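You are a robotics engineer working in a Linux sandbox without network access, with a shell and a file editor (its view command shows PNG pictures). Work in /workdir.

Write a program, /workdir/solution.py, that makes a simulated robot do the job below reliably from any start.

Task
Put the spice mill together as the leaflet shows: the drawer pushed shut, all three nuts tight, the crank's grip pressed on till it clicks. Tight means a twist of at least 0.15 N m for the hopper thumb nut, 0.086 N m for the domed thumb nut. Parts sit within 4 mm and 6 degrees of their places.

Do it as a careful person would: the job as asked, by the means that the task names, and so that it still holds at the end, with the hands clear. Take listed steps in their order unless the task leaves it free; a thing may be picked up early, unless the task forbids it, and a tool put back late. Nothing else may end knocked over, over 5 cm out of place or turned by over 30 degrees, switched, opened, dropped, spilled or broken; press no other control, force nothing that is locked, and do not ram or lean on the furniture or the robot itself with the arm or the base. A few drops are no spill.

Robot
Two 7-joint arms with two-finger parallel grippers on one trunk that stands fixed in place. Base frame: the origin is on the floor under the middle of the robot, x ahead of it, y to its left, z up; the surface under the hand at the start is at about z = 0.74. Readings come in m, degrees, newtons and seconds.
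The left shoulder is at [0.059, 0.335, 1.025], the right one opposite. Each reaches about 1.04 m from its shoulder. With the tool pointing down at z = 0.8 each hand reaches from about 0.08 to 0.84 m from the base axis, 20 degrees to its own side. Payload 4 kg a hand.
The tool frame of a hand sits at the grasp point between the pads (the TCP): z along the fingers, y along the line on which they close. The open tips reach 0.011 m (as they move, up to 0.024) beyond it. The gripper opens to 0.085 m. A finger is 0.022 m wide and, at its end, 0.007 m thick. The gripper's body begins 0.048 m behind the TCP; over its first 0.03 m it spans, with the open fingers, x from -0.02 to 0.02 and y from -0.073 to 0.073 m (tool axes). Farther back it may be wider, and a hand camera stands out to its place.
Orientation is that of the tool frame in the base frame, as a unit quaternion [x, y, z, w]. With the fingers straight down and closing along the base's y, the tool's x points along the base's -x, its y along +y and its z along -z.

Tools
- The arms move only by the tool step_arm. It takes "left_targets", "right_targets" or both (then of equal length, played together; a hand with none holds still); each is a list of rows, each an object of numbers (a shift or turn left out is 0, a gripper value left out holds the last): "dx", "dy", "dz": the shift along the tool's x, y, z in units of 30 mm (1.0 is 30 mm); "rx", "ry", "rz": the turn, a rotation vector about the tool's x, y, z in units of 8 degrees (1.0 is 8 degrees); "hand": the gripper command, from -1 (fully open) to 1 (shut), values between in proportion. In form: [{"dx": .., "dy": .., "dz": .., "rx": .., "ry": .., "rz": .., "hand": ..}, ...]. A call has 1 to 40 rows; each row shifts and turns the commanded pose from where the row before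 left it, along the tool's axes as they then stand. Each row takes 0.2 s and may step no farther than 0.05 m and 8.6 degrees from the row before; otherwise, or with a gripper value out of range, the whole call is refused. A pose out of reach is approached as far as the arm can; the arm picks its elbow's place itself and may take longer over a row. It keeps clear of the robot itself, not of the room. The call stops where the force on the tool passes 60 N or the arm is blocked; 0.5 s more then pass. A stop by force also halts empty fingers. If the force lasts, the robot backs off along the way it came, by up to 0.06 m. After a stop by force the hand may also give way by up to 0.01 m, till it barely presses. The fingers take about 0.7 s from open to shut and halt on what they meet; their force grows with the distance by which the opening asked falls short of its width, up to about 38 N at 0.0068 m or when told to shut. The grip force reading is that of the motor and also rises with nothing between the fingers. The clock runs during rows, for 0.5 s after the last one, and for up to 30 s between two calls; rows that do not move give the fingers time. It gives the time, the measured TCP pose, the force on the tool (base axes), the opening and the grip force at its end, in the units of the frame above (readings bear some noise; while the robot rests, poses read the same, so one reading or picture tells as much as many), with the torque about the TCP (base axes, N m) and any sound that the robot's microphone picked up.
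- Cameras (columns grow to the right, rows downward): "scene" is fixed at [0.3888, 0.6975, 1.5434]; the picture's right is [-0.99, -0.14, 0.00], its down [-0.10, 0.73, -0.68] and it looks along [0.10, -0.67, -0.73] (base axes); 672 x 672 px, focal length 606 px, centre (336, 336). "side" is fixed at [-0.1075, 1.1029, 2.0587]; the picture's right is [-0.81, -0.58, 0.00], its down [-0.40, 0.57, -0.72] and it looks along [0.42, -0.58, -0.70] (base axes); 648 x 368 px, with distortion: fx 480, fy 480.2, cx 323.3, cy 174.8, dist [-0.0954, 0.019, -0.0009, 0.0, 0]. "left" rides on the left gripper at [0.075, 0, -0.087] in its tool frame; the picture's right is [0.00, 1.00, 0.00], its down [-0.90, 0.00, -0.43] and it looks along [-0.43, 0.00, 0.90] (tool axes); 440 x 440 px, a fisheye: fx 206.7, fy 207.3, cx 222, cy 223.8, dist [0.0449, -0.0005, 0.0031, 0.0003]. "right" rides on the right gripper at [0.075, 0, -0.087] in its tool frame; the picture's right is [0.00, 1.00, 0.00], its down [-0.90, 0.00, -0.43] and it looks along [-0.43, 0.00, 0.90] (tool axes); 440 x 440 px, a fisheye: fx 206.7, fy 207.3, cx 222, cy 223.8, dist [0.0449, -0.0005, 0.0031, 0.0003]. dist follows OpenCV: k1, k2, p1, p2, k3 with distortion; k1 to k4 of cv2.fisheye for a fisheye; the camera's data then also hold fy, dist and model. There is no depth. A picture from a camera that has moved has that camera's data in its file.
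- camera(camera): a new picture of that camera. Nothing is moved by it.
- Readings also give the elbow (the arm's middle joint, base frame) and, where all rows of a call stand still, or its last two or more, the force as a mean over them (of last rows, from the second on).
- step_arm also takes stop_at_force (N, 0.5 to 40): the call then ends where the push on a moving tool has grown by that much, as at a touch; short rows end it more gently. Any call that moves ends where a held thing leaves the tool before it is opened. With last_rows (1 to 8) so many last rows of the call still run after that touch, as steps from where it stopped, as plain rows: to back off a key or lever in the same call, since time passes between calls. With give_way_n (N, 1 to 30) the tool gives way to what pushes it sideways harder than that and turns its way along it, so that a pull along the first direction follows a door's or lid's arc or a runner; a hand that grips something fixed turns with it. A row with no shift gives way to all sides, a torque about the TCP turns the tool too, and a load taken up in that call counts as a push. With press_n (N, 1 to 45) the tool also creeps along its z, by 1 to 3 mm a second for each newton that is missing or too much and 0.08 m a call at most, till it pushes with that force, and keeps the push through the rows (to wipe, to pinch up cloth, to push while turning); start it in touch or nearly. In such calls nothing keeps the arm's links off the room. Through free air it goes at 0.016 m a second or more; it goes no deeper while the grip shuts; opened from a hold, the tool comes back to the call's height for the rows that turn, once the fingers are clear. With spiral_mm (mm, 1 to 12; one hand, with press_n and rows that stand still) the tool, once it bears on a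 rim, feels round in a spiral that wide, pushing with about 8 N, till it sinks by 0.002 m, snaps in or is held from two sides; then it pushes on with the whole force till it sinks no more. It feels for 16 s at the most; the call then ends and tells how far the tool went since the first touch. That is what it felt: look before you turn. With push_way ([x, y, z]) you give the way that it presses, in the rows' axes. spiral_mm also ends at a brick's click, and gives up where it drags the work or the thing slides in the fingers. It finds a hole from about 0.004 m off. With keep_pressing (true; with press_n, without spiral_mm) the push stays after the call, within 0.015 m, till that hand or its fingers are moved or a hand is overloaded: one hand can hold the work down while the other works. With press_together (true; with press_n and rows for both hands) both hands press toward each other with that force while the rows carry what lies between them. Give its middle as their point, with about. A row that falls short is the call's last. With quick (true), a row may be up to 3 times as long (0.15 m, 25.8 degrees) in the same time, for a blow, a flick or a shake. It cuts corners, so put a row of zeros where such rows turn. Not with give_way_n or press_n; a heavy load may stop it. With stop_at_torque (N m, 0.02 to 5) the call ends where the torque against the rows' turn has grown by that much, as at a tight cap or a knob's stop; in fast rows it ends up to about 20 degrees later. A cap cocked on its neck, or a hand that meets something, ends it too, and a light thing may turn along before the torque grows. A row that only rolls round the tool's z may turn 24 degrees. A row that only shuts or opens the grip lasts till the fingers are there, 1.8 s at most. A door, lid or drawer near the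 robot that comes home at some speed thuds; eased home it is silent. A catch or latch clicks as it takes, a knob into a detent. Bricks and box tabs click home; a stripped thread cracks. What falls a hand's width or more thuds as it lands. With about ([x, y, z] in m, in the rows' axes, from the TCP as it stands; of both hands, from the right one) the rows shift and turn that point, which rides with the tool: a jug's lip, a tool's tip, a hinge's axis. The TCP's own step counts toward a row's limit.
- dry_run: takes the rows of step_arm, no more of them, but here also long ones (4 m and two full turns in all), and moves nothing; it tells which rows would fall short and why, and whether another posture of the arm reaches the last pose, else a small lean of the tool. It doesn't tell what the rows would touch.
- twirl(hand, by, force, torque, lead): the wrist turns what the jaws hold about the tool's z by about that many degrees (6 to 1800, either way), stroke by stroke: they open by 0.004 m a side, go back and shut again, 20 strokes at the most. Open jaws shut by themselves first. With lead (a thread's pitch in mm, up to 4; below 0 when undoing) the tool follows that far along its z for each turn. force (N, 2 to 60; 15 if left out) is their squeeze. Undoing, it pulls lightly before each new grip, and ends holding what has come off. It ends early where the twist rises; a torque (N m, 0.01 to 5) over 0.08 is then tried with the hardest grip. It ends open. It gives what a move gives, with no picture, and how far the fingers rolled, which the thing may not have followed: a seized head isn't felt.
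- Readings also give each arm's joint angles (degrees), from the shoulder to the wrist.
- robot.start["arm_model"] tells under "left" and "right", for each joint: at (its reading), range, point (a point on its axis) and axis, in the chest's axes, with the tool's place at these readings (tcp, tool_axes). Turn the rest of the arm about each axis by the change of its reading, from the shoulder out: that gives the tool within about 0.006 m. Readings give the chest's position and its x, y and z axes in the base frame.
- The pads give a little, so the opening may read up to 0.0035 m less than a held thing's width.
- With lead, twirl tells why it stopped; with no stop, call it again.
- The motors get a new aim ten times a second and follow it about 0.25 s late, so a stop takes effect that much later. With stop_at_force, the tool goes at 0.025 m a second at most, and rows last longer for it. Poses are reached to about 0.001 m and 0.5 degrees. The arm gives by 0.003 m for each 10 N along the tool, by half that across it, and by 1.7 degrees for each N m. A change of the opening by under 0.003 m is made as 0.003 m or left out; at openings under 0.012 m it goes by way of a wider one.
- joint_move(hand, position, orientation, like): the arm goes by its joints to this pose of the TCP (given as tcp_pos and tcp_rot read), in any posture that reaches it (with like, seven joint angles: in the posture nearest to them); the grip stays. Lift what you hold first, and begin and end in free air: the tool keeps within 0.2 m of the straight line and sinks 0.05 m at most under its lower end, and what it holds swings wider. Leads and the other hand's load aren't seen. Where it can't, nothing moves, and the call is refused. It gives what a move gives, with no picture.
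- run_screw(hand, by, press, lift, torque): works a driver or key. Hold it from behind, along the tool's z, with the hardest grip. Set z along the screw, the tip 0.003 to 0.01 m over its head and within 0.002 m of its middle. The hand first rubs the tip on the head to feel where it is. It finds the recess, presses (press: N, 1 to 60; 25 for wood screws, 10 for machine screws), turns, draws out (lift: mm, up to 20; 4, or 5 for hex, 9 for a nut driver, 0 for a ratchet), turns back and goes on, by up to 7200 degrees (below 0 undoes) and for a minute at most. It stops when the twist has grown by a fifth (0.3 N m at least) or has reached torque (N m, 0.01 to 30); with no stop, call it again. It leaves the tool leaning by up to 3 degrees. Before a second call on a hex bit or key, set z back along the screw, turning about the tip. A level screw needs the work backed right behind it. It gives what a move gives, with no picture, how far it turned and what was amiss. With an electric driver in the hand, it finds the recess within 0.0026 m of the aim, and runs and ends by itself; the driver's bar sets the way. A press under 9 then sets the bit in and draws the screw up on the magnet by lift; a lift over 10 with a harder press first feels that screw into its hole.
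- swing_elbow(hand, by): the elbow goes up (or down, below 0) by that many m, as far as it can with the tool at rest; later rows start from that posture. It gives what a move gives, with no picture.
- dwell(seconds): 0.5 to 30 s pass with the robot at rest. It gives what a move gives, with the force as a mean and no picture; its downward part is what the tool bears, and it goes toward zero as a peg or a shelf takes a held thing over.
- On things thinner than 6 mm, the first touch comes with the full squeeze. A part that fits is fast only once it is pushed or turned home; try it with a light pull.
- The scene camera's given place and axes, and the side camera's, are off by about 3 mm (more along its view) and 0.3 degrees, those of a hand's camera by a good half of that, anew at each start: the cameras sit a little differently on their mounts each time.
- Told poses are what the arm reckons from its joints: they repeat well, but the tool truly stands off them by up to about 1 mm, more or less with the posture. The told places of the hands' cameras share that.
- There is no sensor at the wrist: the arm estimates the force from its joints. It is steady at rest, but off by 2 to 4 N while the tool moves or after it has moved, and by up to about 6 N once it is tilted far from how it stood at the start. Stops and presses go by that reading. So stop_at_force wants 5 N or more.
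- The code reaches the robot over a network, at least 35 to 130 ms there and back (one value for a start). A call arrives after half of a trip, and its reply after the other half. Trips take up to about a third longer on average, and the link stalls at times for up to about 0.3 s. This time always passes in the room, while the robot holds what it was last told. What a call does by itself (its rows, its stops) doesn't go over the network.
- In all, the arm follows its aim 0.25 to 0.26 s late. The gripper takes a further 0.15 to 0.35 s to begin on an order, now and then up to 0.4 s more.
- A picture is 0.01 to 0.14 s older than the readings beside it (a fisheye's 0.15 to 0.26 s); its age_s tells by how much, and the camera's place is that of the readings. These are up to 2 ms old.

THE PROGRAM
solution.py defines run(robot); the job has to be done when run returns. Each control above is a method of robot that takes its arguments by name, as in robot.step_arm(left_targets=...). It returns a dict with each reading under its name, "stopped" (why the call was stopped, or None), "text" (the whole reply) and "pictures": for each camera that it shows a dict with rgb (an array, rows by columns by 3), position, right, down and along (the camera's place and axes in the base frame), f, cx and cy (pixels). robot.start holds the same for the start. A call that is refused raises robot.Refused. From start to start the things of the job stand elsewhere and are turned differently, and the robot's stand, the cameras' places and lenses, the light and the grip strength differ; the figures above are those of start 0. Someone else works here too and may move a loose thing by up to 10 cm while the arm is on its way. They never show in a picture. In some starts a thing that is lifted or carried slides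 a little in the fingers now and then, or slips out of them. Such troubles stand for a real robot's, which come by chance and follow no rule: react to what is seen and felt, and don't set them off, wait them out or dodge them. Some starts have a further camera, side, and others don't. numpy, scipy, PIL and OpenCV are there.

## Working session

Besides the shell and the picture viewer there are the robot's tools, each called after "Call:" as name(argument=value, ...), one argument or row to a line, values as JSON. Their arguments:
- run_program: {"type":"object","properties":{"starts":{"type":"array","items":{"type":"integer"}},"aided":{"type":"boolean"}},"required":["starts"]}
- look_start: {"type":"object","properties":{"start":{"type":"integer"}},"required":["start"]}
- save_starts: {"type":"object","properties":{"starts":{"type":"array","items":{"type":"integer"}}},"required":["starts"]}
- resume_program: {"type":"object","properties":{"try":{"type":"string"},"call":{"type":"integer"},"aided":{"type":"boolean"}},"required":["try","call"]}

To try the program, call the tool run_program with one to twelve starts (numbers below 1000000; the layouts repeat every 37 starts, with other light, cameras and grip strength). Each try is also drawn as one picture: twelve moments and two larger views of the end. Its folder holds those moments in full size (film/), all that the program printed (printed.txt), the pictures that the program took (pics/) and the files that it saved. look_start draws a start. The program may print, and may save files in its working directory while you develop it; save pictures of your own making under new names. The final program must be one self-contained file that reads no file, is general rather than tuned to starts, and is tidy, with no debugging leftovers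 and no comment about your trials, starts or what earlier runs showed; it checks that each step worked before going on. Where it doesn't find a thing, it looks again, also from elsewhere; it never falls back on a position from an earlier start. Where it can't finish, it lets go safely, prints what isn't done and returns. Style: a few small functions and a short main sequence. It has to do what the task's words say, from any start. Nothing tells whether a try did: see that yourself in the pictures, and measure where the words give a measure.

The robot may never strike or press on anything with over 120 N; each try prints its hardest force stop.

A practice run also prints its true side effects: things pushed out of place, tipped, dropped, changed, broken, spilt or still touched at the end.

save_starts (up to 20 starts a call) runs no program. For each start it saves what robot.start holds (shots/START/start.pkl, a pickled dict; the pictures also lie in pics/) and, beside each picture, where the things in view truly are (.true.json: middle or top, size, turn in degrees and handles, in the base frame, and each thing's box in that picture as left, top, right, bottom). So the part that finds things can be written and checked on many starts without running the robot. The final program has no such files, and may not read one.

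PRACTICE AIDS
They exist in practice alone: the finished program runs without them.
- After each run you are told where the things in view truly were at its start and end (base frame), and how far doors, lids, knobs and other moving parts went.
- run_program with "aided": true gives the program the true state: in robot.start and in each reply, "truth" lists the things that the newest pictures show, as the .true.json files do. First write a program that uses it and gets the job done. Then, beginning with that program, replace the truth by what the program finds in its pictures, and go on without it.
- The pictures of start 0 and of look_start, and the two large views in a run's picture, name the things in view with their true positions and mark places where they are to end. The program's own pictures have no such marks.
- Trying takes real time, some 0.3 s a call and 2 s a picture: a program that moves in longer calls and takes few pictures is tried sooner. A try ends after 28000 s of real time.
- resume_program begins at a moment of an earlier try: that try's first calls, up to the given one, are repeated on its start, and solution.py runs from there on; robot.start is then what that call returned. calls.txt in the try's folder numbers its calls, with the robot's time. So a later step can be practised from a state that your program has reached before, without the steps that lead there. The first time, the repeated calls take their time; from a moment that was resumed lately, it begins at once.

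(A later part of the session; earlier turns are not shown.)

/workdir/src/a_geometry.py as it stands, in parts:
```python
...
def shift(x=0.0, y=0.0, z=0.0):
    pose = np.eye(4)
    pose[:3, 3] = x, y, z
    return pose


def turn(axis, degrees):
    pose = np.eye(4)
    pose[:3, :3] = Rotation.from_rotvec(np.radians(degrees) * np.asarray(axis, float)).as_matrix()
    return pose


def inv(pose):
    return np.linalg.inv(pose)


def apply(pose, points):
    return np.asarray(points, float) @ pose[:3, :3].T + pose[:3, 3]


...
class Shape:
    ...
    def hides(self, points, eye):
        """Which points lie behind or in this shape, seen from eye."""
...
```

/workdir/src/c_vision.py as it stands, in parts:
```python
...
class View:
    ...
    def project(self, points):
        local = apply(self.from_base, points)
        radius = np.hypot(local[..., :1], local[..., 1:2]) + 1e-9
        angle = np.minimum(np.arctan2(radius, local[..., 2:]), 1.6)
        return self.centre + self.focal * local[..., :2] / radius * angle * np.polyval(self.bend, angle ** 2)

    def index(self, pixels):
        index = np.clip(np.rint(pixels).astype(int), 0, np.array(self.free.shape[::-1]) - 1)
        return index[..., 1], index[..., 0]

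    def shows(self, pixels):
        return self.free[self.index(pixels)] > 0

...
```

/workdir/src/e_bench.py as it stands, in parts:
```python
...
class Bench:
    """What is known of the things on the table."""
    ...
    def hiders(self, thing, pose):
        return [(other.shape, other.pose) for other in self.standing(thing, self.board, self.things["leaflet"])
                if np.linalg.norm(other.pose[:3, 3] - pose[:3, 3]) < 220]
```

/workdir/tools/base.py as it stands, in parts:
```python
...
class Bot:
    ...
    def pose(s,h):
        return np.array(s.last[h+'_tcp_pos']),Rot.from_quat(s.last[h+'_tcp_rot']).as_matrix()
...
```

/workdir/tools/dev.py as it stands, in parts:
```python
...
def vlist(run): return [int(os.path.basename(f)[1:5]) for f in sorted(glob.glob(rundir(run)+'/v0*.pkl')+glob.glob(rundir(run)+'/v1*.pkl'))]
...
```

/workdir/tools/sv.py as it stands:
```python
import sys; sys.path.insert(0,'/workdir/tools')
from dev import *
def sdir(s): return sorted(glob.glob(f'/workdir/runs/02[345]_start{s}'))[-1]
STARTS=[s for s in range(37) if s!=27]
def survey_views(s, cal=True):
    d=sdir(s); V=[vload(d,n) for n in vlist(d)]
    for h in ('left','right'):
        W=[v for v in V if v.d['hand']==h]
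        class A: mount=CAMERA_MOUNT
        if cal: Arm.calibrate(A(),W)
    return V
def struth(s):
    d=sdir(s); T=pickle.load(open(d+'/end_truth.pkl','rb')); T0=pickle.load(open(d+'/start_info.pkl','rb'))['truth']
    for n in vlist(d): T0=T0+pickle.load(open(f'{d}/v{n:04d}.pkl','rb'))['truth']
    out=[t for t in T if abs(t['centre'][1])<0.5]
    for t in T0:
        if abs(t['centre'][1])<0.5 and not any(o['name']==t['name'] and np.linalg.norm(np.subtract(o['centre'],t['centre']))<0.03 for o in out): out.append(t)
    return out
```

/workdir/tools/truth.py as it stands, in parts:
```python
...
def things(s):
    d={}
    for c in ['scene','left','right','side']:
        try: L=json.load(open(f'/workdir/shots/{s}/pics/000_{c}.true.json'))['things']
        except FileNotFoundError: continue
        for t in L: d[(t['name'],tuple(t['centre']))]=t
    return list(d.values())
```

Call:
run_program(
  starts=[37,38,39,40,41,42,43,44,45,46,47,48],
  aided=true,
)

```text
start 37: the program ran to its end; ended at 74 s after 56 calls; force stops 0; side effects: none; picture: runs/026_start37/film.png
truly, at the start (base frame, m): mill case middle [0.664, 0.124, 0.794], turned 76.0 degrees; mill drawer middle [0.685, 0.33, 0.774], turned -3.0 degrees; grinding ring middle [0.624, 0.007, 0.76], turned 91.0 degrees; mill spindle middle [0.6, 0.378, 0.795], turned 96.0 degrees; hopper middle [0.63, -0.166, 0.779], turned -96.0 degrees; mill crank middle [0.457, -0.038, 0.77], turned -96.0 degrees; hopper thumb nut middle [0.367, 0.11, 0.751], turned -96.0 degrees; hopper thumb nut middle [0.406, 0.167, 0.76], turned -137.0 degrees; domed thumb nut middle [0.492, 0.161, 0.762], turned -119.0 degrees; crank grip middle [0.529, -0.124, 0.765], turned 111.0 degrees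; grey work board middle [0.553, 0.12, 0.75], turned -96.0 degrees
truly, at the end (base frame, m): mill case middle [0.664, 0.124, 0.794], turned 76.0 degrees; mill drawer middle [0.685, 0.33, 0.774], turned -3.0 degrees; grinding ring middle [0.624, 0.007, 0.76], turned 91.0 degrees; mill spindle middle [0.6, 0.378, 0.795], turned 96.0 degrees; hopper middle [0.63, -0.166, 0.779], turned -96.0 degrees; mill crank middle [0.457, -0.038, 0.77], turned -96.0 degrees; hopper thumb nut middle [0.367, 0.11, 0.751], turned -96.0 degrees; hopper thumb nut middle [0.406, 0.167, 0.76], turned -137.0 degrees; domed thumb nut middle [0.492, 0.161, 0.762], turned -119.0 degrees; crank grip middle [0.529, -0.124, 0.765], turned 111.0 degrees; impeller middle [0.529, -0.695, 0.758], turned -90.0 degrees; impeller thumb nut middle [0.629, -0.64, 0.754], turned -90.0 degrees

start 38: the program ran to its end; ended at 79 s after 56 calls; force stops 0; side effects: none; picture: runs/026_start38/film.png
truly, at the start (base frame, m): mill case middle [0.56, 0.15, 0.794], turned -90.0 degrees; mill drawer middle [0.481, 0.351, 0.774], turned 67.0 degrees; grinding ring middle [0.699, 0.374, 0.756], turned -16.0 degrees; mill spindle middle [0.431, 0.211, 0.795], turned -176.0 degrees; hopper middle [0.59, -0.054, 0.779], turned -99.0 degrees; mill crank middle [0.447, -0.018, 0.77], turned -90.0 degrees; hopper thumb nut middle [0.744, 0.114, 0.748], turned 89.0 degrees; hopper thumb nut middle [0.486, 0.003, 0.76], turned -37.0 degrees; domed thumb nut middle [0.49, -0.094, 0.762], turned -168.0 degrees; crank grip middle [0.442, -0.228, 0.753], turned -140.0 degrees; grey work board middle [0.525, 0.149, 0.75], turned -90.0 degrees
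truly, at the end (base frame, m): mill case middle [0.56, 0.15, 0.794], turned -90.0 degrees; mill drawer middle [0.481, 0.351, 0.774], turned 67.0 degrees; grinding ring middle [0.699, 0.374, 0.756], turned -16.0 degrees; mill spindle middle [0.431, 0.211, 0.795], turned -176.0 degrees; hopper middle [0.59, -0.054, 0.779], turned -99.0 degrees; mill crank middle [0.447, -0.018, 0.77], turned -90.0 degrees; hopper thumb nut middle [0.744, 0.114, 0.748], turned 89.0 degrees; hopper thumb nut middle [0.486, 0.003, 0.76], turned -37.0 degrees; domed thumb nut middle [0.49, -0.094, 0.762], turned -168.0 degrees; crank grip middle [0.442, -0.228, 0.753], turned -140.0 degrees; impeller middle [0.529, -0.645, 0.758], turned -90.0 degrees; impeller thumb nut middle [0.629, -0.59, 0.754], turned -90.0 degrees; grey work board middle [0.525, 0.149, 0.75], turned -90.0 degrees

start 39: the program ran to its end; ended at 75 s after 56 calls; force stops 0; side effects: none; picture: runs/026_start39/film.png
truly, at the start (base frame, m): mill case middle [0.578, 0.143, 0.794], turned -90.0 degrees; mill drawer middle [0.402, 0.262, 0.774], turned -39.0 degrees; grinding ring middle [0.605, 0.023, 0.76], turned -108.0 degrees; mill spindle middle [0.753, 0.208, 0.775], turned -163.0 degrees; hopper middle [0.611, -0.089, 0.779], turned -8.0 degrees; mill crank middle [0.464, -0.024, 0.77], turned -90.0 degrees; hopper thumb nut middle [0.576, 0.264, 0.76], turned 4.0 degrees; hopper thumb nut middle [0.405, -0.147, 0.76], turned -83.0 degrees; domed thumb nut middle [0.473, -0.255, 0.75], turned -168.0 degrees; crank grip middle [0.56, -0.259, 0.753], turned 102.0 degrees; grey work board middle [0.543, 0.143, 0.75], turned -90.0 degrees
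truly, at the end (base frame, m): mill case middle [0.578, 0.143, 0.794], turned -90.0 degrees; mill drawer middle [0.402, 0.262, 0.774], turned -39.0 degrees; grinding ring middle [0.605, 0.023, 0.76], turned -108.0 degrees; mill spindle middle [0.753, 0.208, 0.775], turned -163.0 degrees; hopper middle [0.611, -0.089, 0.779], turned -8.0 degrees; mill crank middle [0.464, -0.024, 0.77], turned -90.0 degrees; hopper thumb nut middle [0.576, 0.264, 0.76], turned 4.0 degrees; hopper thumb nut middle [0.405, -0.147, 0.76], turned -83.0 degrees; domed thumb nut middle [0.473, -0.255, 0.75], turned -168.0 degrees; crank grip middle [0.56, -0.259, 0.753], turned 102.0 degrees; impeller middle [0.529, -0.695, 0.758], turned -90.0 degrees; impeller thumb nut middle [0.629, -0.64, 0.754], turned -90.0 degrees

start 40: the program ran to its end; ended at 74 s after 56 calls; force stops 0; side effects: none; picture: runs/026_start40/film.png
truly, at the start (base frame, m): mill case middle [0.514, -0.007, 0.794], turned -22.0 degrees; mill drawer middle [0.466, 0.163, 0.774], turned -102.0 degrees; grinding ring middle [0.781, 0.219, 0.754], turned 158.0 degrees; mill spindle middle [0.688, 0.036, 0.795], turned -145.0 degrees; hopper middle [0.746, -0.092, 0.779], turned -102.0 degrees; mill crank middle [0.512, -0.179, 0.77], turned -91.0 degrees; hopper thumb nut middle [0.43, -0.179, 0.76], turned -97.0 degrees; hopper thumb nut middle [0.782, -0.228, 0.748], turned 108.0 degrees; domed thumb nut middle [0.563, -0.372, 0.75], turned 18.0 degrees; crank grip middle [0.43, -0.13, 0.765], turned -169.0 degrees; grey work board middle [0.594, -0.014, 0.75], turned -91.0 degrees
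truly, at the end (base frame, m): mill case middle [0.514, -0.007, 0.794], turned -22.0 degrees; mill drawer middle [0.466, 0.163, 0.774], turned -102.0 degrees; grinding ring middle [0.781, 0.219, 0.754], turned 158.0 degrees; mill spindle middle [0.688, 0.036, 0.795], turned -145.0 degrees; hopper middle [0.746, -0.092, 0.779], turned -102.0 degrees; mill crank middle [0.512, -0.179, 0.77], turned -91.0 degrees; hopper thumb nut middle [0.43, -0.179, 0.76], turned -97.0 degrees; hopper thumb nut middle [0.782, -0.228, 0.748], turned 108.0 degrees; domed thumb nut middle [0.563, -0.372, 0.75], turned 18.0 degrees; crank grip middle [0.43, -0.13, 0.765], turned -169.0 degrees

start 41: the program ran to its end; ended at 82 s after 56 calls; force stops 0; side effects: none; picture: runs/026_start41/film.png
truly, at the start (base frame, m): mill case middle [0.559, 0.001, 0.794], turned -91.0 degrees; mill drawer middle [0.525, 0.182, 0.774], turned -14.0 degrees; grinding ring middle [0.529, -0.114, 0.76], turned -1.0 degrees; mill spindle middle [0.65, 0.214, 0.795], turned -106.0 degrees; hopper middle [0.552, -0.32, 0.776], turned -32.0 degrees; mill crank middle [0.441, -0.164, 0.77], turned -91.0 degrees; hopper thumb nut middle [0.427, -0.286, 0.76], turned -27.0 degrees; hopper thumb nut middle [0.741, 0.029, 0.748], turned -111.0 degrees; domed thumb nut middle [0.373, -0.157, 0.762], turned 140.0 degrees; crank grip middle [0.676, -0.011, 0.764], turned 15.0 degrees; grey work board middle [0.524, 0.001, 0.75], turned -91.0 degrees; leaflet middle [0.899, 0.099, 0.873], turned -95.0 degrees; impeller thumb nut middle [0.629, -0.69, 0.754], turned -90.0 degrees
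truly, at the end (base frame, m): mill case middle [0.559, 0.001, 0.794], turned -91.0 degrees; mill drawer middle [0.525, 0.182, 0.774], turned -14.0 degrees; grinding ring middle [0.529, -0.114, 0.76], turned -1.0 degrees; mill spindle middle [0.65, 0.214, 0.795], turned -106.0 degrees; hopper middle [0.552, -0.32, 0.776], turned -32.0 degrees; mill crank middle [0.441, -0.164, 0.77], turned -91.0 degrees; hopper thumb nut middle [0.427, -0.286, 0.76], turned -27.0 degrees; hopper thumb nut middle [0.741, 0.029, 0.748], turned -111.0 degrees; domed thumb nut middle [0.373, -0.157, 0.762], turned 140.0 degrees; crank grip middle [0.676, -0.011, 0.764], turned 15.0 degrees

start 42: the program ran to its end; ended at 77 s after 56 calls; force stops 0; side effects: none; picture: runs/026_start42/film.png
truly, at the start (base frame, m): mill case middle [0.681, 0.06, 0.794], turned 171.0 degrees; mill drawer middle [0.416, 0.027, 0.774], turned 171.0 degrees; grinding ring middle [0.477, 0.213, 0.76], turned -86.0 degrees; mill spindle middle [0.64, 0.376, 0.749], turned -172.0 degrees; hopper middle [0.485, -0.345, 0.774], turned 99.0 degrees; mill crank middle [0.489, -0.159, 0.77], turned -90.0 degrees; hopper thumb nut middle [0.644, -0.249, 0.76], turned 115.0 degrees; hopper thumb nut middle [0.681, -0.201, 0.76], turned 166.0 degrees; domed thumb nut middle [0.617, -0.188, 0.762], turned 164.0 degrees; crank grip middle [0.528, -0.099, 0.765], turned -169.0 degrees; grey work board middle [0.569, 0.007, 0.75], turned -90.0 degrees
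truly, at the end (base frame, m): mill case middle [0.681, 0.06, 0.794], turned 171.0 degrees; mill drawer middle [0.416, 0.027, 0.774], turned 171.0 degrees; grinding ring middle [0.477, 0.213, 0.76], turned -86.0 degrees; mill spindle middle [0.64, 0.376, 0.749], turned -172.0 degrees; hopper middle [0.485, -0.345, 0.774], turned 99.0 degrees; mill crank middle [0.489, -0.159, 0.77], turned -90.0 degrees; hopper thumb nut middle [0.644, -0.249, 0.76], turned 115.0 degrees; hopper thumb nut middle [0.681, -0.201, 0.76], turned 166.0 degrees; domed thumb nut middle [0.617, -0.188, 0.762], turned 164.0 degrees; crank grip middle [0.528, -0.099, 0.765], turned -169.0 degrees

start 43: the program ran to its end; ended at 73 s after 56 calls; force stops 0; side effects: none; picture: runs/026_start43/film.png
truly, at the start (base frame, m): mill case middle [0.575, 0.022, 0.794], turned -54.0 degrees; mill drawer middle [0.334, 0.202, 0.774], turned 161.0 degrees; grinding ring middle [0.573, 0.295, 0.76], turned -36.0 degrees; mill spindle middle [0.687, 0.17, 0.783], turned 113.0 degrees; hopper middle [0.616, -0.253, 0.779], turned -108.0 degrees; mill crank middle [0.411, -0.146, 0.77], turned -88.0 degrees; hopper thumb nut middle [0.376, 0.054, 0.76], turned -140.0 degrees; hopper thumb nut middle [0.338, -0.062, 0.76], turned 15.0 degrees; domed thumb nut middle [0.33, -0.142, 0.762], turned 40.0 degrees; crank grip middle [0.516, -0.328, 0.753], turned -77.0 degrees; grey work board middle [0.485, 0.024, 0.75], turned -88.0 degrees
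truly, at the end (base frame, m): mill case middle [0.575, 0.022, 0.794], turned -54.0 degrees; mill drawer middle [0.334, 0.202, 0.774], turned 161.0 degrees; grinding ring middle [0.573, 0.295, 0.76], turned -36.0 degrees; mill spindle middle [0.687, 0.17, 0.783], turned 113.0 degrees; hopper middle [0.616, -0.253, 0.779], turned -108.0 degrees; mill crank middle [0.411, -0.146, 0.77], turned -88.0 degrees; hopper thumb nut middle [0.376, 0.054, 0.76], turned -140.0 degrees; hopper thumb nut middle [0.338, -0.062, 0.76], turned 15.0 degrees; domed thumb nut middle [0.33, -0.142, 0.762], turned 40.0 degrees; crank grip middle [0.516, -0.328, 0.753], turned -77.0 degrees; impeller middle [0.479, -0.745, 0.758], turned -90.0 degrees; impeller thumb nut middle [0.579, -0.69, 0.754], turned -90.0 degrees

start 44: the program ran to its end; ended at 75 s after 56 calls; force stops 0; side effects: none; picture: runs/026_start44/film.png
truly, at the start (base frame, m): mill case middle [0.58, -0.017, 0.794], turned -95.0 degrees; mill drawer middle [0.472, 0.16, 0.774], turned 11.0 degrees; grinding ring middle [0.626, 0.269, 0.76], turned -149.0 degrees; mill spindle middle [0.774, 0.052, 0.749], turned -106.0 degrees; hopper middle [0.626, -0.301, 0.779], turned 64.0 degrees; mill crank middle [0.451, -0.174, 0.77], turned -95.0 degrees; hopper thumb nut middle [0.424, -0.345, 0.748], turned 90.0 degrees; hopper thumb nut middle [0.703, -0.057, 0.76], turned 123.0 degrees; domed thumb nut middle [0.469, -0.025, 0.762], turned 11.0 degrees; crank grip middle [0.368, -0.268, 0.765], turned -104.0 degrees; grey work board middle [0.545, -0.014, 0.75], turned -95.0 degrees
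truly, at the end (base frame, m): mill case middle [0.58, -0.017, 0.794], turned -95.0 degrees; mill drawer middle [0.472, 0.16, 0.774], turned 11.0 degrees; grinding ring middle [0.626, 0.269, 0.76], turned -149.0 degrees; mill spindle middle [0.774, 0.052, 0.749], turned -106.0 degrees; hopper middle [0.626, -0.301, 0.779], turned 64.0 degrees; mill crank middle [0.451, -0.174, 0.77], turned -95.0 degrees; hopper thumb nut middle [0.424, -0.345, 0.748], turned 90.0 degrees; hopper thumb nut middle [0.703, -0.057, 0.76], turned 123.0 degrees; domed thumb nut middle [0.469, -0.025, 0.762], turned 11.0 degrees; crank grip middle [0.368, -0.268, 0.765], turned -104.0 degrees

start 45: the program ran to its end; ended at 75 s after 56 calls; force stops 0; side effects: none; picture: runs/026_start45/film.png
truly, at the start (base frame, m): mill case middle [0.557, 0.076, 0.794], turned -89.0 degrees; mill drawer middle [0.512, 0.35, 0.774], turned 69.0 degrees; grinding ring middle [0.54, 0.237, 0.76], turned -162.0 degrees; mill spindle middle [0.735, 0.11, 0.748], turned 85.0 degrees; hopper middle [0.489, -0.258, 0.773], turned -173.0 degrees; mill crank middle [0.446, -0.093, 0.77], turned -89.0 degrees; hopper thumb nut middle [0.39, 0.125, 0.76], turned 57.0 degrees; hopper thumb nut middle [0.363, -0.167, 0.76], turned 131.0 degrees; domed thumb nut middle [0.689, -0.168, 0.762], turned 110.0 degrees; crank grip middle [0.454, 0.038, 0.765], turned -27.0 degrees; grey work board middle [0.522, 0.076, 0.75], turned -89.0 degrees
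truly, at the end (base frame, m): mill case middle [0.557, 0.076, 0.794], turned -89.0 degrees; mill drawer middle [0.512, 0.35, 0.774], turned 69.0 degrees; grinding ring middle [0.54, 0.237, 0.76], turned -162.0 degrees; mill spindle middle [0.735, 0.11, 0.748], turned 85.0 degrees; hopper middle [0.489, -0.258, 0.773], turned -173.0 degrees; mill crank middle [0.446, -0.093, 0.77], turned -89.0 degrees; hopper thumb nut middle [0.39, 0.125, 0.76], turned 57.0 degrees; hopper thumb nut middle [0.363, -0.167, 0.76], turned 131.0 degrees; domed thumb nut middle [0.689, -0.168, 0.762], turned 110.0 degrees; crank grip middle [0.454, 0.038, 0.765], turned -27.0 degrees; impeller middle [0.529, -0.695, 0.758], turned -90.0 degrees; impeller thumb nut middle [0.629, -0.64, 0.754], turned -90.0 degrees

start 46: the program ran to its end; ended at 77 s after 56 calls; force stops 0; side effects: none; picture: runs/026_start46/film.png
truly, at the start (base frame, m): mill case middle [0.545, -0.024, 0.794], turned -90.0 degrees; mill drawer middle [0.454, 0.202, 0.774], turned 146.0 degrees; grinding ring middle [0.659, 0.011, 0.76], turned 115.0 degrees; mill spindle middle [0.747, 0.218, 0.749], turned 94.0 degrees; hopper middle [0.587, -0.315, 0.779], turned -54.0 degrees; mill crank middle [0.43, -0.191, 0.77], turned -90.0 degrees; hopper thumb nut middle [0.463, -0.375, 0.748], turned -174.0 degrees; hopper thumb nut middle [0.357, -0.339, 0.748], turned 33.0 degrees; domed thumb nut middle [0.426, -0.03, 0.762], turned 84.0 degrees; crank grip middle [0.489, -0.133, 0.765], turned 73.0 degrees; grey work board middle [0.51, -0.024, 0.75], turned -90.0 degrees; leaflet middle [0.833, -0.042, 0.873], turned -87.0 degrees
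truly, at the end (base frame, m): mill case middle [0.545, -0.024, 0.794], turned -90.0 degrees; mill drawer middle [0.454, 0.202, 0.774], turned 146.0 degrees; grinding ring middle [0.659, 0.011, 0.76], turned 115.0 degrees; mill spindle middle [0.747, 0.218, 0.749], turned 94.0 degrees; hopper middle [0.587, -0.315, 0.779], turned -54.0 degrees; mill crank middle [0.43, -0.191, 0.77], turned -90.0 degrees; hopper thumb nut middle [0.463, -0.375, 0.748], turned -174.0 degrees; hopper thumb nut middle [0.357, -0.339, 0.748], turned 33.0 degrees; domed thumb nut middle [0.426, -0.03, 0.762], turned 84.0 degrees; crank grip middle [0.489, -0.133, 0.765], turned 73.0 degrees

start 47: the program ran to its end; ended at 75 s after 56 calls; force stops 0; side effects: none; picture: runs/026_start47/film.png
truly, at the start (base frame, m): mill case middle [0.662, 0.378, 0.794], turned 22.0 degrees; mill drawer middle [0.487, 0.163, 0.774], turned 164.0 degrees; grinding ring middle [0.643, -0.099, 0.76], turned 36.0 degrees; mill spindle middle [0.496, 0.308, 0.795], turned -55.0 degrees; hopper middle [0.696, 0.083, 0.779], turned 134.0 degrees; mill crank middle [0.555, -0.09, 0.77], turned -85.0 degrees; hopper thumb nut middle [0.659, 0.255, 0.76], turned 86.0 degrees; hopper thumb nut middle [0.516, -0.105, 0.76], turned -148.0 degrees; domed thumb nut middle [0.506, 0.006, 0.762], turned -105.0 degrees; crank grip middle [0.486, -0.313, 0.753], turned -148.0 degrees; grey work board middle [0.62, 0.083, 0.75], turned -85.0 degrees
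truly, at the end (base frame, m): mill case middle [0.662, 0.378, 0.794], turned 22.0 degrees; mill drawer middle [0.487, 0.163, 0.774], turned 164.0 degrees; grinding ring middle [0.643, -0.099, 0.76], turned 36.0 degrees; mill spindle middle [0.496, 0.308, 0.795], turned -55.0 degrees; hopper middle [0.696, 0.083, 0.779], turned 134.0 degrees; mill crank middle [0.555, -0.09, 0.77], turned -85.0 degrees; hopper thumb nut middle [0.659, 0.255, 0.76], turned 86.0 degrees; hopper thumb nut middle [0.516, -0.105, 0.76], turned -148.0 degrees; domed thumb nut middle [0.506, 0.006, 0.762], turned -105.0 degrees; crank grip middle [0.486, -0.313, 0.753], turned -148.0 degrees

start 48: the program ran to its end; ended at 77 s after 56 calls; force stops 0; side effects: none; picture: runs/026_start48/film.png
truly, at the start (base frame, m): mill case middle [0.686, 0.129, 0.794], turned 81.0 degrees; mill drawer middle [0.517, 0.048, 0.774], turned 2.0 degrees; grinding ring middle [0.761, 0.013, 0.76], turned 3.0 degrees; mill spindle middle [0.634, 0.253, 0.795], turned -167.0 degrees; hopper middle [0.716, -0.131, 0.779], turned -89.0 degrees; mill crank middle [0.545, -0.112, 0.77], turned -89.0 degrees; hopper thumb nut middle [0.466, -0.137, 0.76], turned 61.0 degrees; hopper thumb nut middle [0.528, -0.299, 0.748], turned -78.0 degrees; domed thumb nut middle [0.677, 0.004, 0.762], turned -17.0 degrees; crank grip middle [0.489, -0.212, 0.765], turned -133.0 degrees; grey work board middle [0.621, 0.056, 0.75], turned -89.0 degrees
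truly, at the end (base frame, m): mill case middle [0.686, 0.129, 0.794], turned 81.0 degrees; mill drawer middle [0.517, 0.048, 0.774], turned 2.0 degrees; grinding ring middle [0.761, 0.013, 0.76], turned 3.0 degrees; mill spindle middle [0.634, 0.253, 0.795], turned -167.0 degrees; hopper middle [0.716, -0.131, 0.779], turned -89.0 degrees; mill crank middle [0.545, -0.112, 0.77], turned -89.0 degrees; hopper thumb nut middle [0.466, -0.137, 0.76], turned 61.0 degrees; hopper thumb nut middle [0.528, -0.299, 0.748], turned -78.0 degrees; domed thumb nut middle [0.677, 0.004, 0.762], turned -17.0 degrees; crank grip middle [0.489, -0.212, 0.765], turned -133.0 degrees
```

```bash
cd /workdir; for d in runs/026*; do echo $d $(cat $d/log.txt); done
```

```text
runs/026_start37 [18 28s] [551.5 119.1 740. ] yaw -5.5 tilt 0.0 [48. 29. 48. 47. 48. 31. 48. 29.]
runs/026_start38 [18 30s] [524.4 147.3 740. ] yaw 0.1 tilt 0.0 [49. 31. 33. 33. 31. 49. 31. 30.]
runs/026_start39 [18 29s] [540.4 143.6 740. ] yaw 0.2 tilt 0.0 [60. 60. 35. 60. 35. 34. 36. 17.]
runs/026_start40 [18 28s] [591.5 -13.8 740. ] yaw -1.2 tilt 0.0 [45. 45. 31. 24. 30. 31. 30. 28.]
runs/026_start41 [18 37s] [519.6 -0.3 740. ] yaw -1.1 tilt 0.0 [49. 49. 24. 32. 34. 21. 24. 30.]
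runs/026_start42 [18 29s] [566. 3. 740.] yaw -0.0 tilt 0.0 [45. 31. 29. 27. 18. 30. 27. 29.]
runs/026_start43 [18 29s] [485.9 23.8 740. ] yaw 2.0 tilt 0.0 [62. 38. 63. 32. 62. 31. 21. 31.]
runs/026_start44 [18 29s] [541.9 -14.1 740. ] yaw -4.7 tilt 0.0 [43. 43. 20. 19. 32. 17. 20. 17.]
runs/026_start45 [18 29s] [521.1 74.8 740. ] yaw 1.0 tilt 0.0 [52. 30. 26. 27. 26. 35. 23. 38.]
runs/026_start46 [18 32s] [510.6 -25.9 740. ] yaw -0.3 tilt 0.0 [51. 27. 36. 34. 51. 24. 33. 51.]
runs/026_start47 [18 29s] [618.5 82.9 740. ] yaw 4.9 tilt 0.0 [37. 39. 51. 39. 35. 35. 32. 37.]
runs/026_start48 [18 28s] [621.1 53.6 740. ] yaw 1.1 tilt 0.0 [67. 67. 44. 44. 43. 44. 44. 67.]
```

```bash
cd /workdir; sed -i "s#runs/02\[345\]_start#runs/02[3-9]_start#" tools/sv.py; cat >> tools/sv.py <<'EOF'
def struth(s):
    d=sdir(s); T0=[]
    for n in vlist(d)[::-1]: T0=T0+pickle.load(open(f'{d}/v{n:04d}.pkl','rb'))['truth']
    T0+=pickle.load(open(d+'/start_info.pkl','rb'))['truth']; out=[]
    for t in T0:
        if abs(t['centre'][1])<0.5 and not any(o['name']==t['name'] and np.linalg.norm(np.subtract(o['centre'],t['centre']))<0.02 for o in out): out.append(t)
    return out
NAMES = {'case': 'mill case', 'drawer': 'mill drawer', 'ring': 'grinding ring', 'spindle': 'mill spindle', 'hopper': 'hopper',
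         'crank': 'mill crank', 'first nut': 'hopper thumb nut', 'second nut': 'hopper thumb nut', 'domed nut': 'domed thumb nut',
         'grip': 'crank grip', 'board': 'grey work board', 'leaflet': 'leaflet'}
def seed(bench,T):
    for k, t in bench.things.items():
        m = [x for x in T if x['name'] == NAMES[k]]; m = m[1:] if k == 'second nut' else m
        x = m[0]; c = np.array(x['centre']) * 1000; t.truth=x
        if k == 'board': t.pose = shift(c[0], c[1], 740) @ turn(Z, x['yaw'] + 90)
        elif k == 'leaflet': t.pose = shift(c[0], c[1], 740) @ turn(Z, x['yaw'] + 90) @ shift(-96) @ turn(Y, 36)
        else: t.pose = shift(*c) @ turn(Z, x['yaw']) @ turn(X, x['tilt']) @ shift(*-t.middle)
EOF
cat > /tmp/t3.py <<'EOF'
import sys; sys.path.insert(0,'/workdir/tools')
from sv import *
import collections
B=Bench(); R=collections.defaultdict(list)
def warm(rgb): return np.log((rgb[...,0]+10)/(rgb[...,2]+10)), np.log((rgb[...,0]+10)/(rgb[...,1]+10)), np.log(rgb.mean(-1)+10)
for s in list(range(37,49))+STARTS[12:]:
    V=survey_views(s,False); seed(B,struth(s))
    G=apply(B.board.pose,[(x,y,12) for x in range(-150,151,20) for y in range(-280,281,20)])
    for v in V[2:]:
        px=v.project(G); ok=v.shows(px)
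        if ok.sum()<40: continue
        w=np.median(warm(v.rgb[v.index(px[ok])]),1); R['white'].append(w)
        px=v.project(apply(B.board.pose,[(x,y,0) for x in range(-150,151,20) for y in (-320,-340,-360)])); ok=v.shows(px)
        if ok.sum()>20: R['table'].append(np.median(warm(v.rgb[v.index(px[ok])]),1)-w)
        for k,t in B.things.items():
            if k in('board','leaflet') or (t.truth['tilt']>5 and k!='grip'): continue
            pts=apply(t.pose,t.shape.skin*0.85+0.15*t.middle) if k!='grip' else apply(t.pose,t.middle)+5*np.random.randn(50,3)*.6
            px=v.project(pts); ok=v.shows(px); d=t.pose[:3,3]-v.eye
            for o,p in B.hiders(t,t.pose): ok&=~o.hides(apply(inv(p),pts),apply(inv(p),v.eye))
            if ok.mean()>0.8 and np.hypot(*d[:2])<1.3*-d[2]: R[k].append(np.median(warm(v.rgb[v.index(px[ok])]),1)-w)
for k,v in R.items(): print(k.ljust(12),len(v),np.percentile(v,[1,10,50,90,99],axis=0).T.round(2).tolist())
EOF
python3 /tmp/t3.py
```

```text
white        306 [[-0.15, -0.08, -0.03, 0.06, 0.13], [-0.1, -0.05, -0.02, 0.03, 0.06], [4.69, 4.83, 5.03, 5.23, 5.46]]
case         108 [[0.31, 0.36, 0.5, 0.66, 0.7], [0.21, 0.22, 0.29, 0.35, 0.37], [-0.75, -0.57, -0.3, -0.14, -0.07]]
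drawer       108 [[0.44, 0.54, 0.65, 0.7, 0.74], [0.21, 0.25, 0.28, 0.3, 0.32], [-0.61, -0.51, -0.33, -0.19, -0.05]]
spindle      77 [[-0.05, -0.03, 0.0, 0.09, 0.18], [-0.02, -0.01, 0.0, 0.04, 0.06], [-0.71, -0.62, -0.5, -0.33, -0.21]]
ring         84 [[-0.05, -0.03, 0.01, 0.06, 0.14], [-0.02, -0.01, 0.01, 0.03, 0.05], [-0.72, -0.62, -0.37, -0.05, 0.34]]
domed nut    138 [[0.64, 0.89, 1.05, 1.18, 1.3], [0.16, 0.21, 0.24, 0.27, 0.29], [-0.7, -0.58, -0.42, -0.19, -0.02]]
second nut   132 [[-0.05, -0.01, 0.04, 0.16, 0.2], [-0.02, -0.0, 0.02, 0.06, 0.07], [-0.45, -0.33, -0.02, 0.43, 0.53]]
table        147 [[0.13, 0.15, 0.2, 0.22, 0.4], [0.03, 0.05, 0.07, 0.08, 0.12], [-0.22, 0.04, 0.19, 0.36, 0.44]]
hopper       92 [[0.61, 0.87, 1.07, 1.24, 1.34], [0.14, 0.2, 0.26, 0.31, 0.34], [-1.27, -1.01, -0.71, -0.55, -0.38]]
crank        143 [[-0.03, -0.0, 0.03, 0.06, 0.08], [-0.01, 0.01, 0.02, 0.03, 0.05], [-1.15, -1.0, -0.8, -0.58, -0.38]]
grip         137 [[0.44, 0.57, 0.68, 0.76, 0.82], [0.16, 0.22, 0.27, 0.32, 0.34], [-0.59, -0.41, -0.14, 0.12, 0.25]]
first nut    130 [[-0.05, -0.0, 0.05, 0.16, 0.19], [-0.02, -0.0, 0.03, 0.06, 0.08], [-0.5, -0.32, -0.02, 0.35, 0.52]]
```

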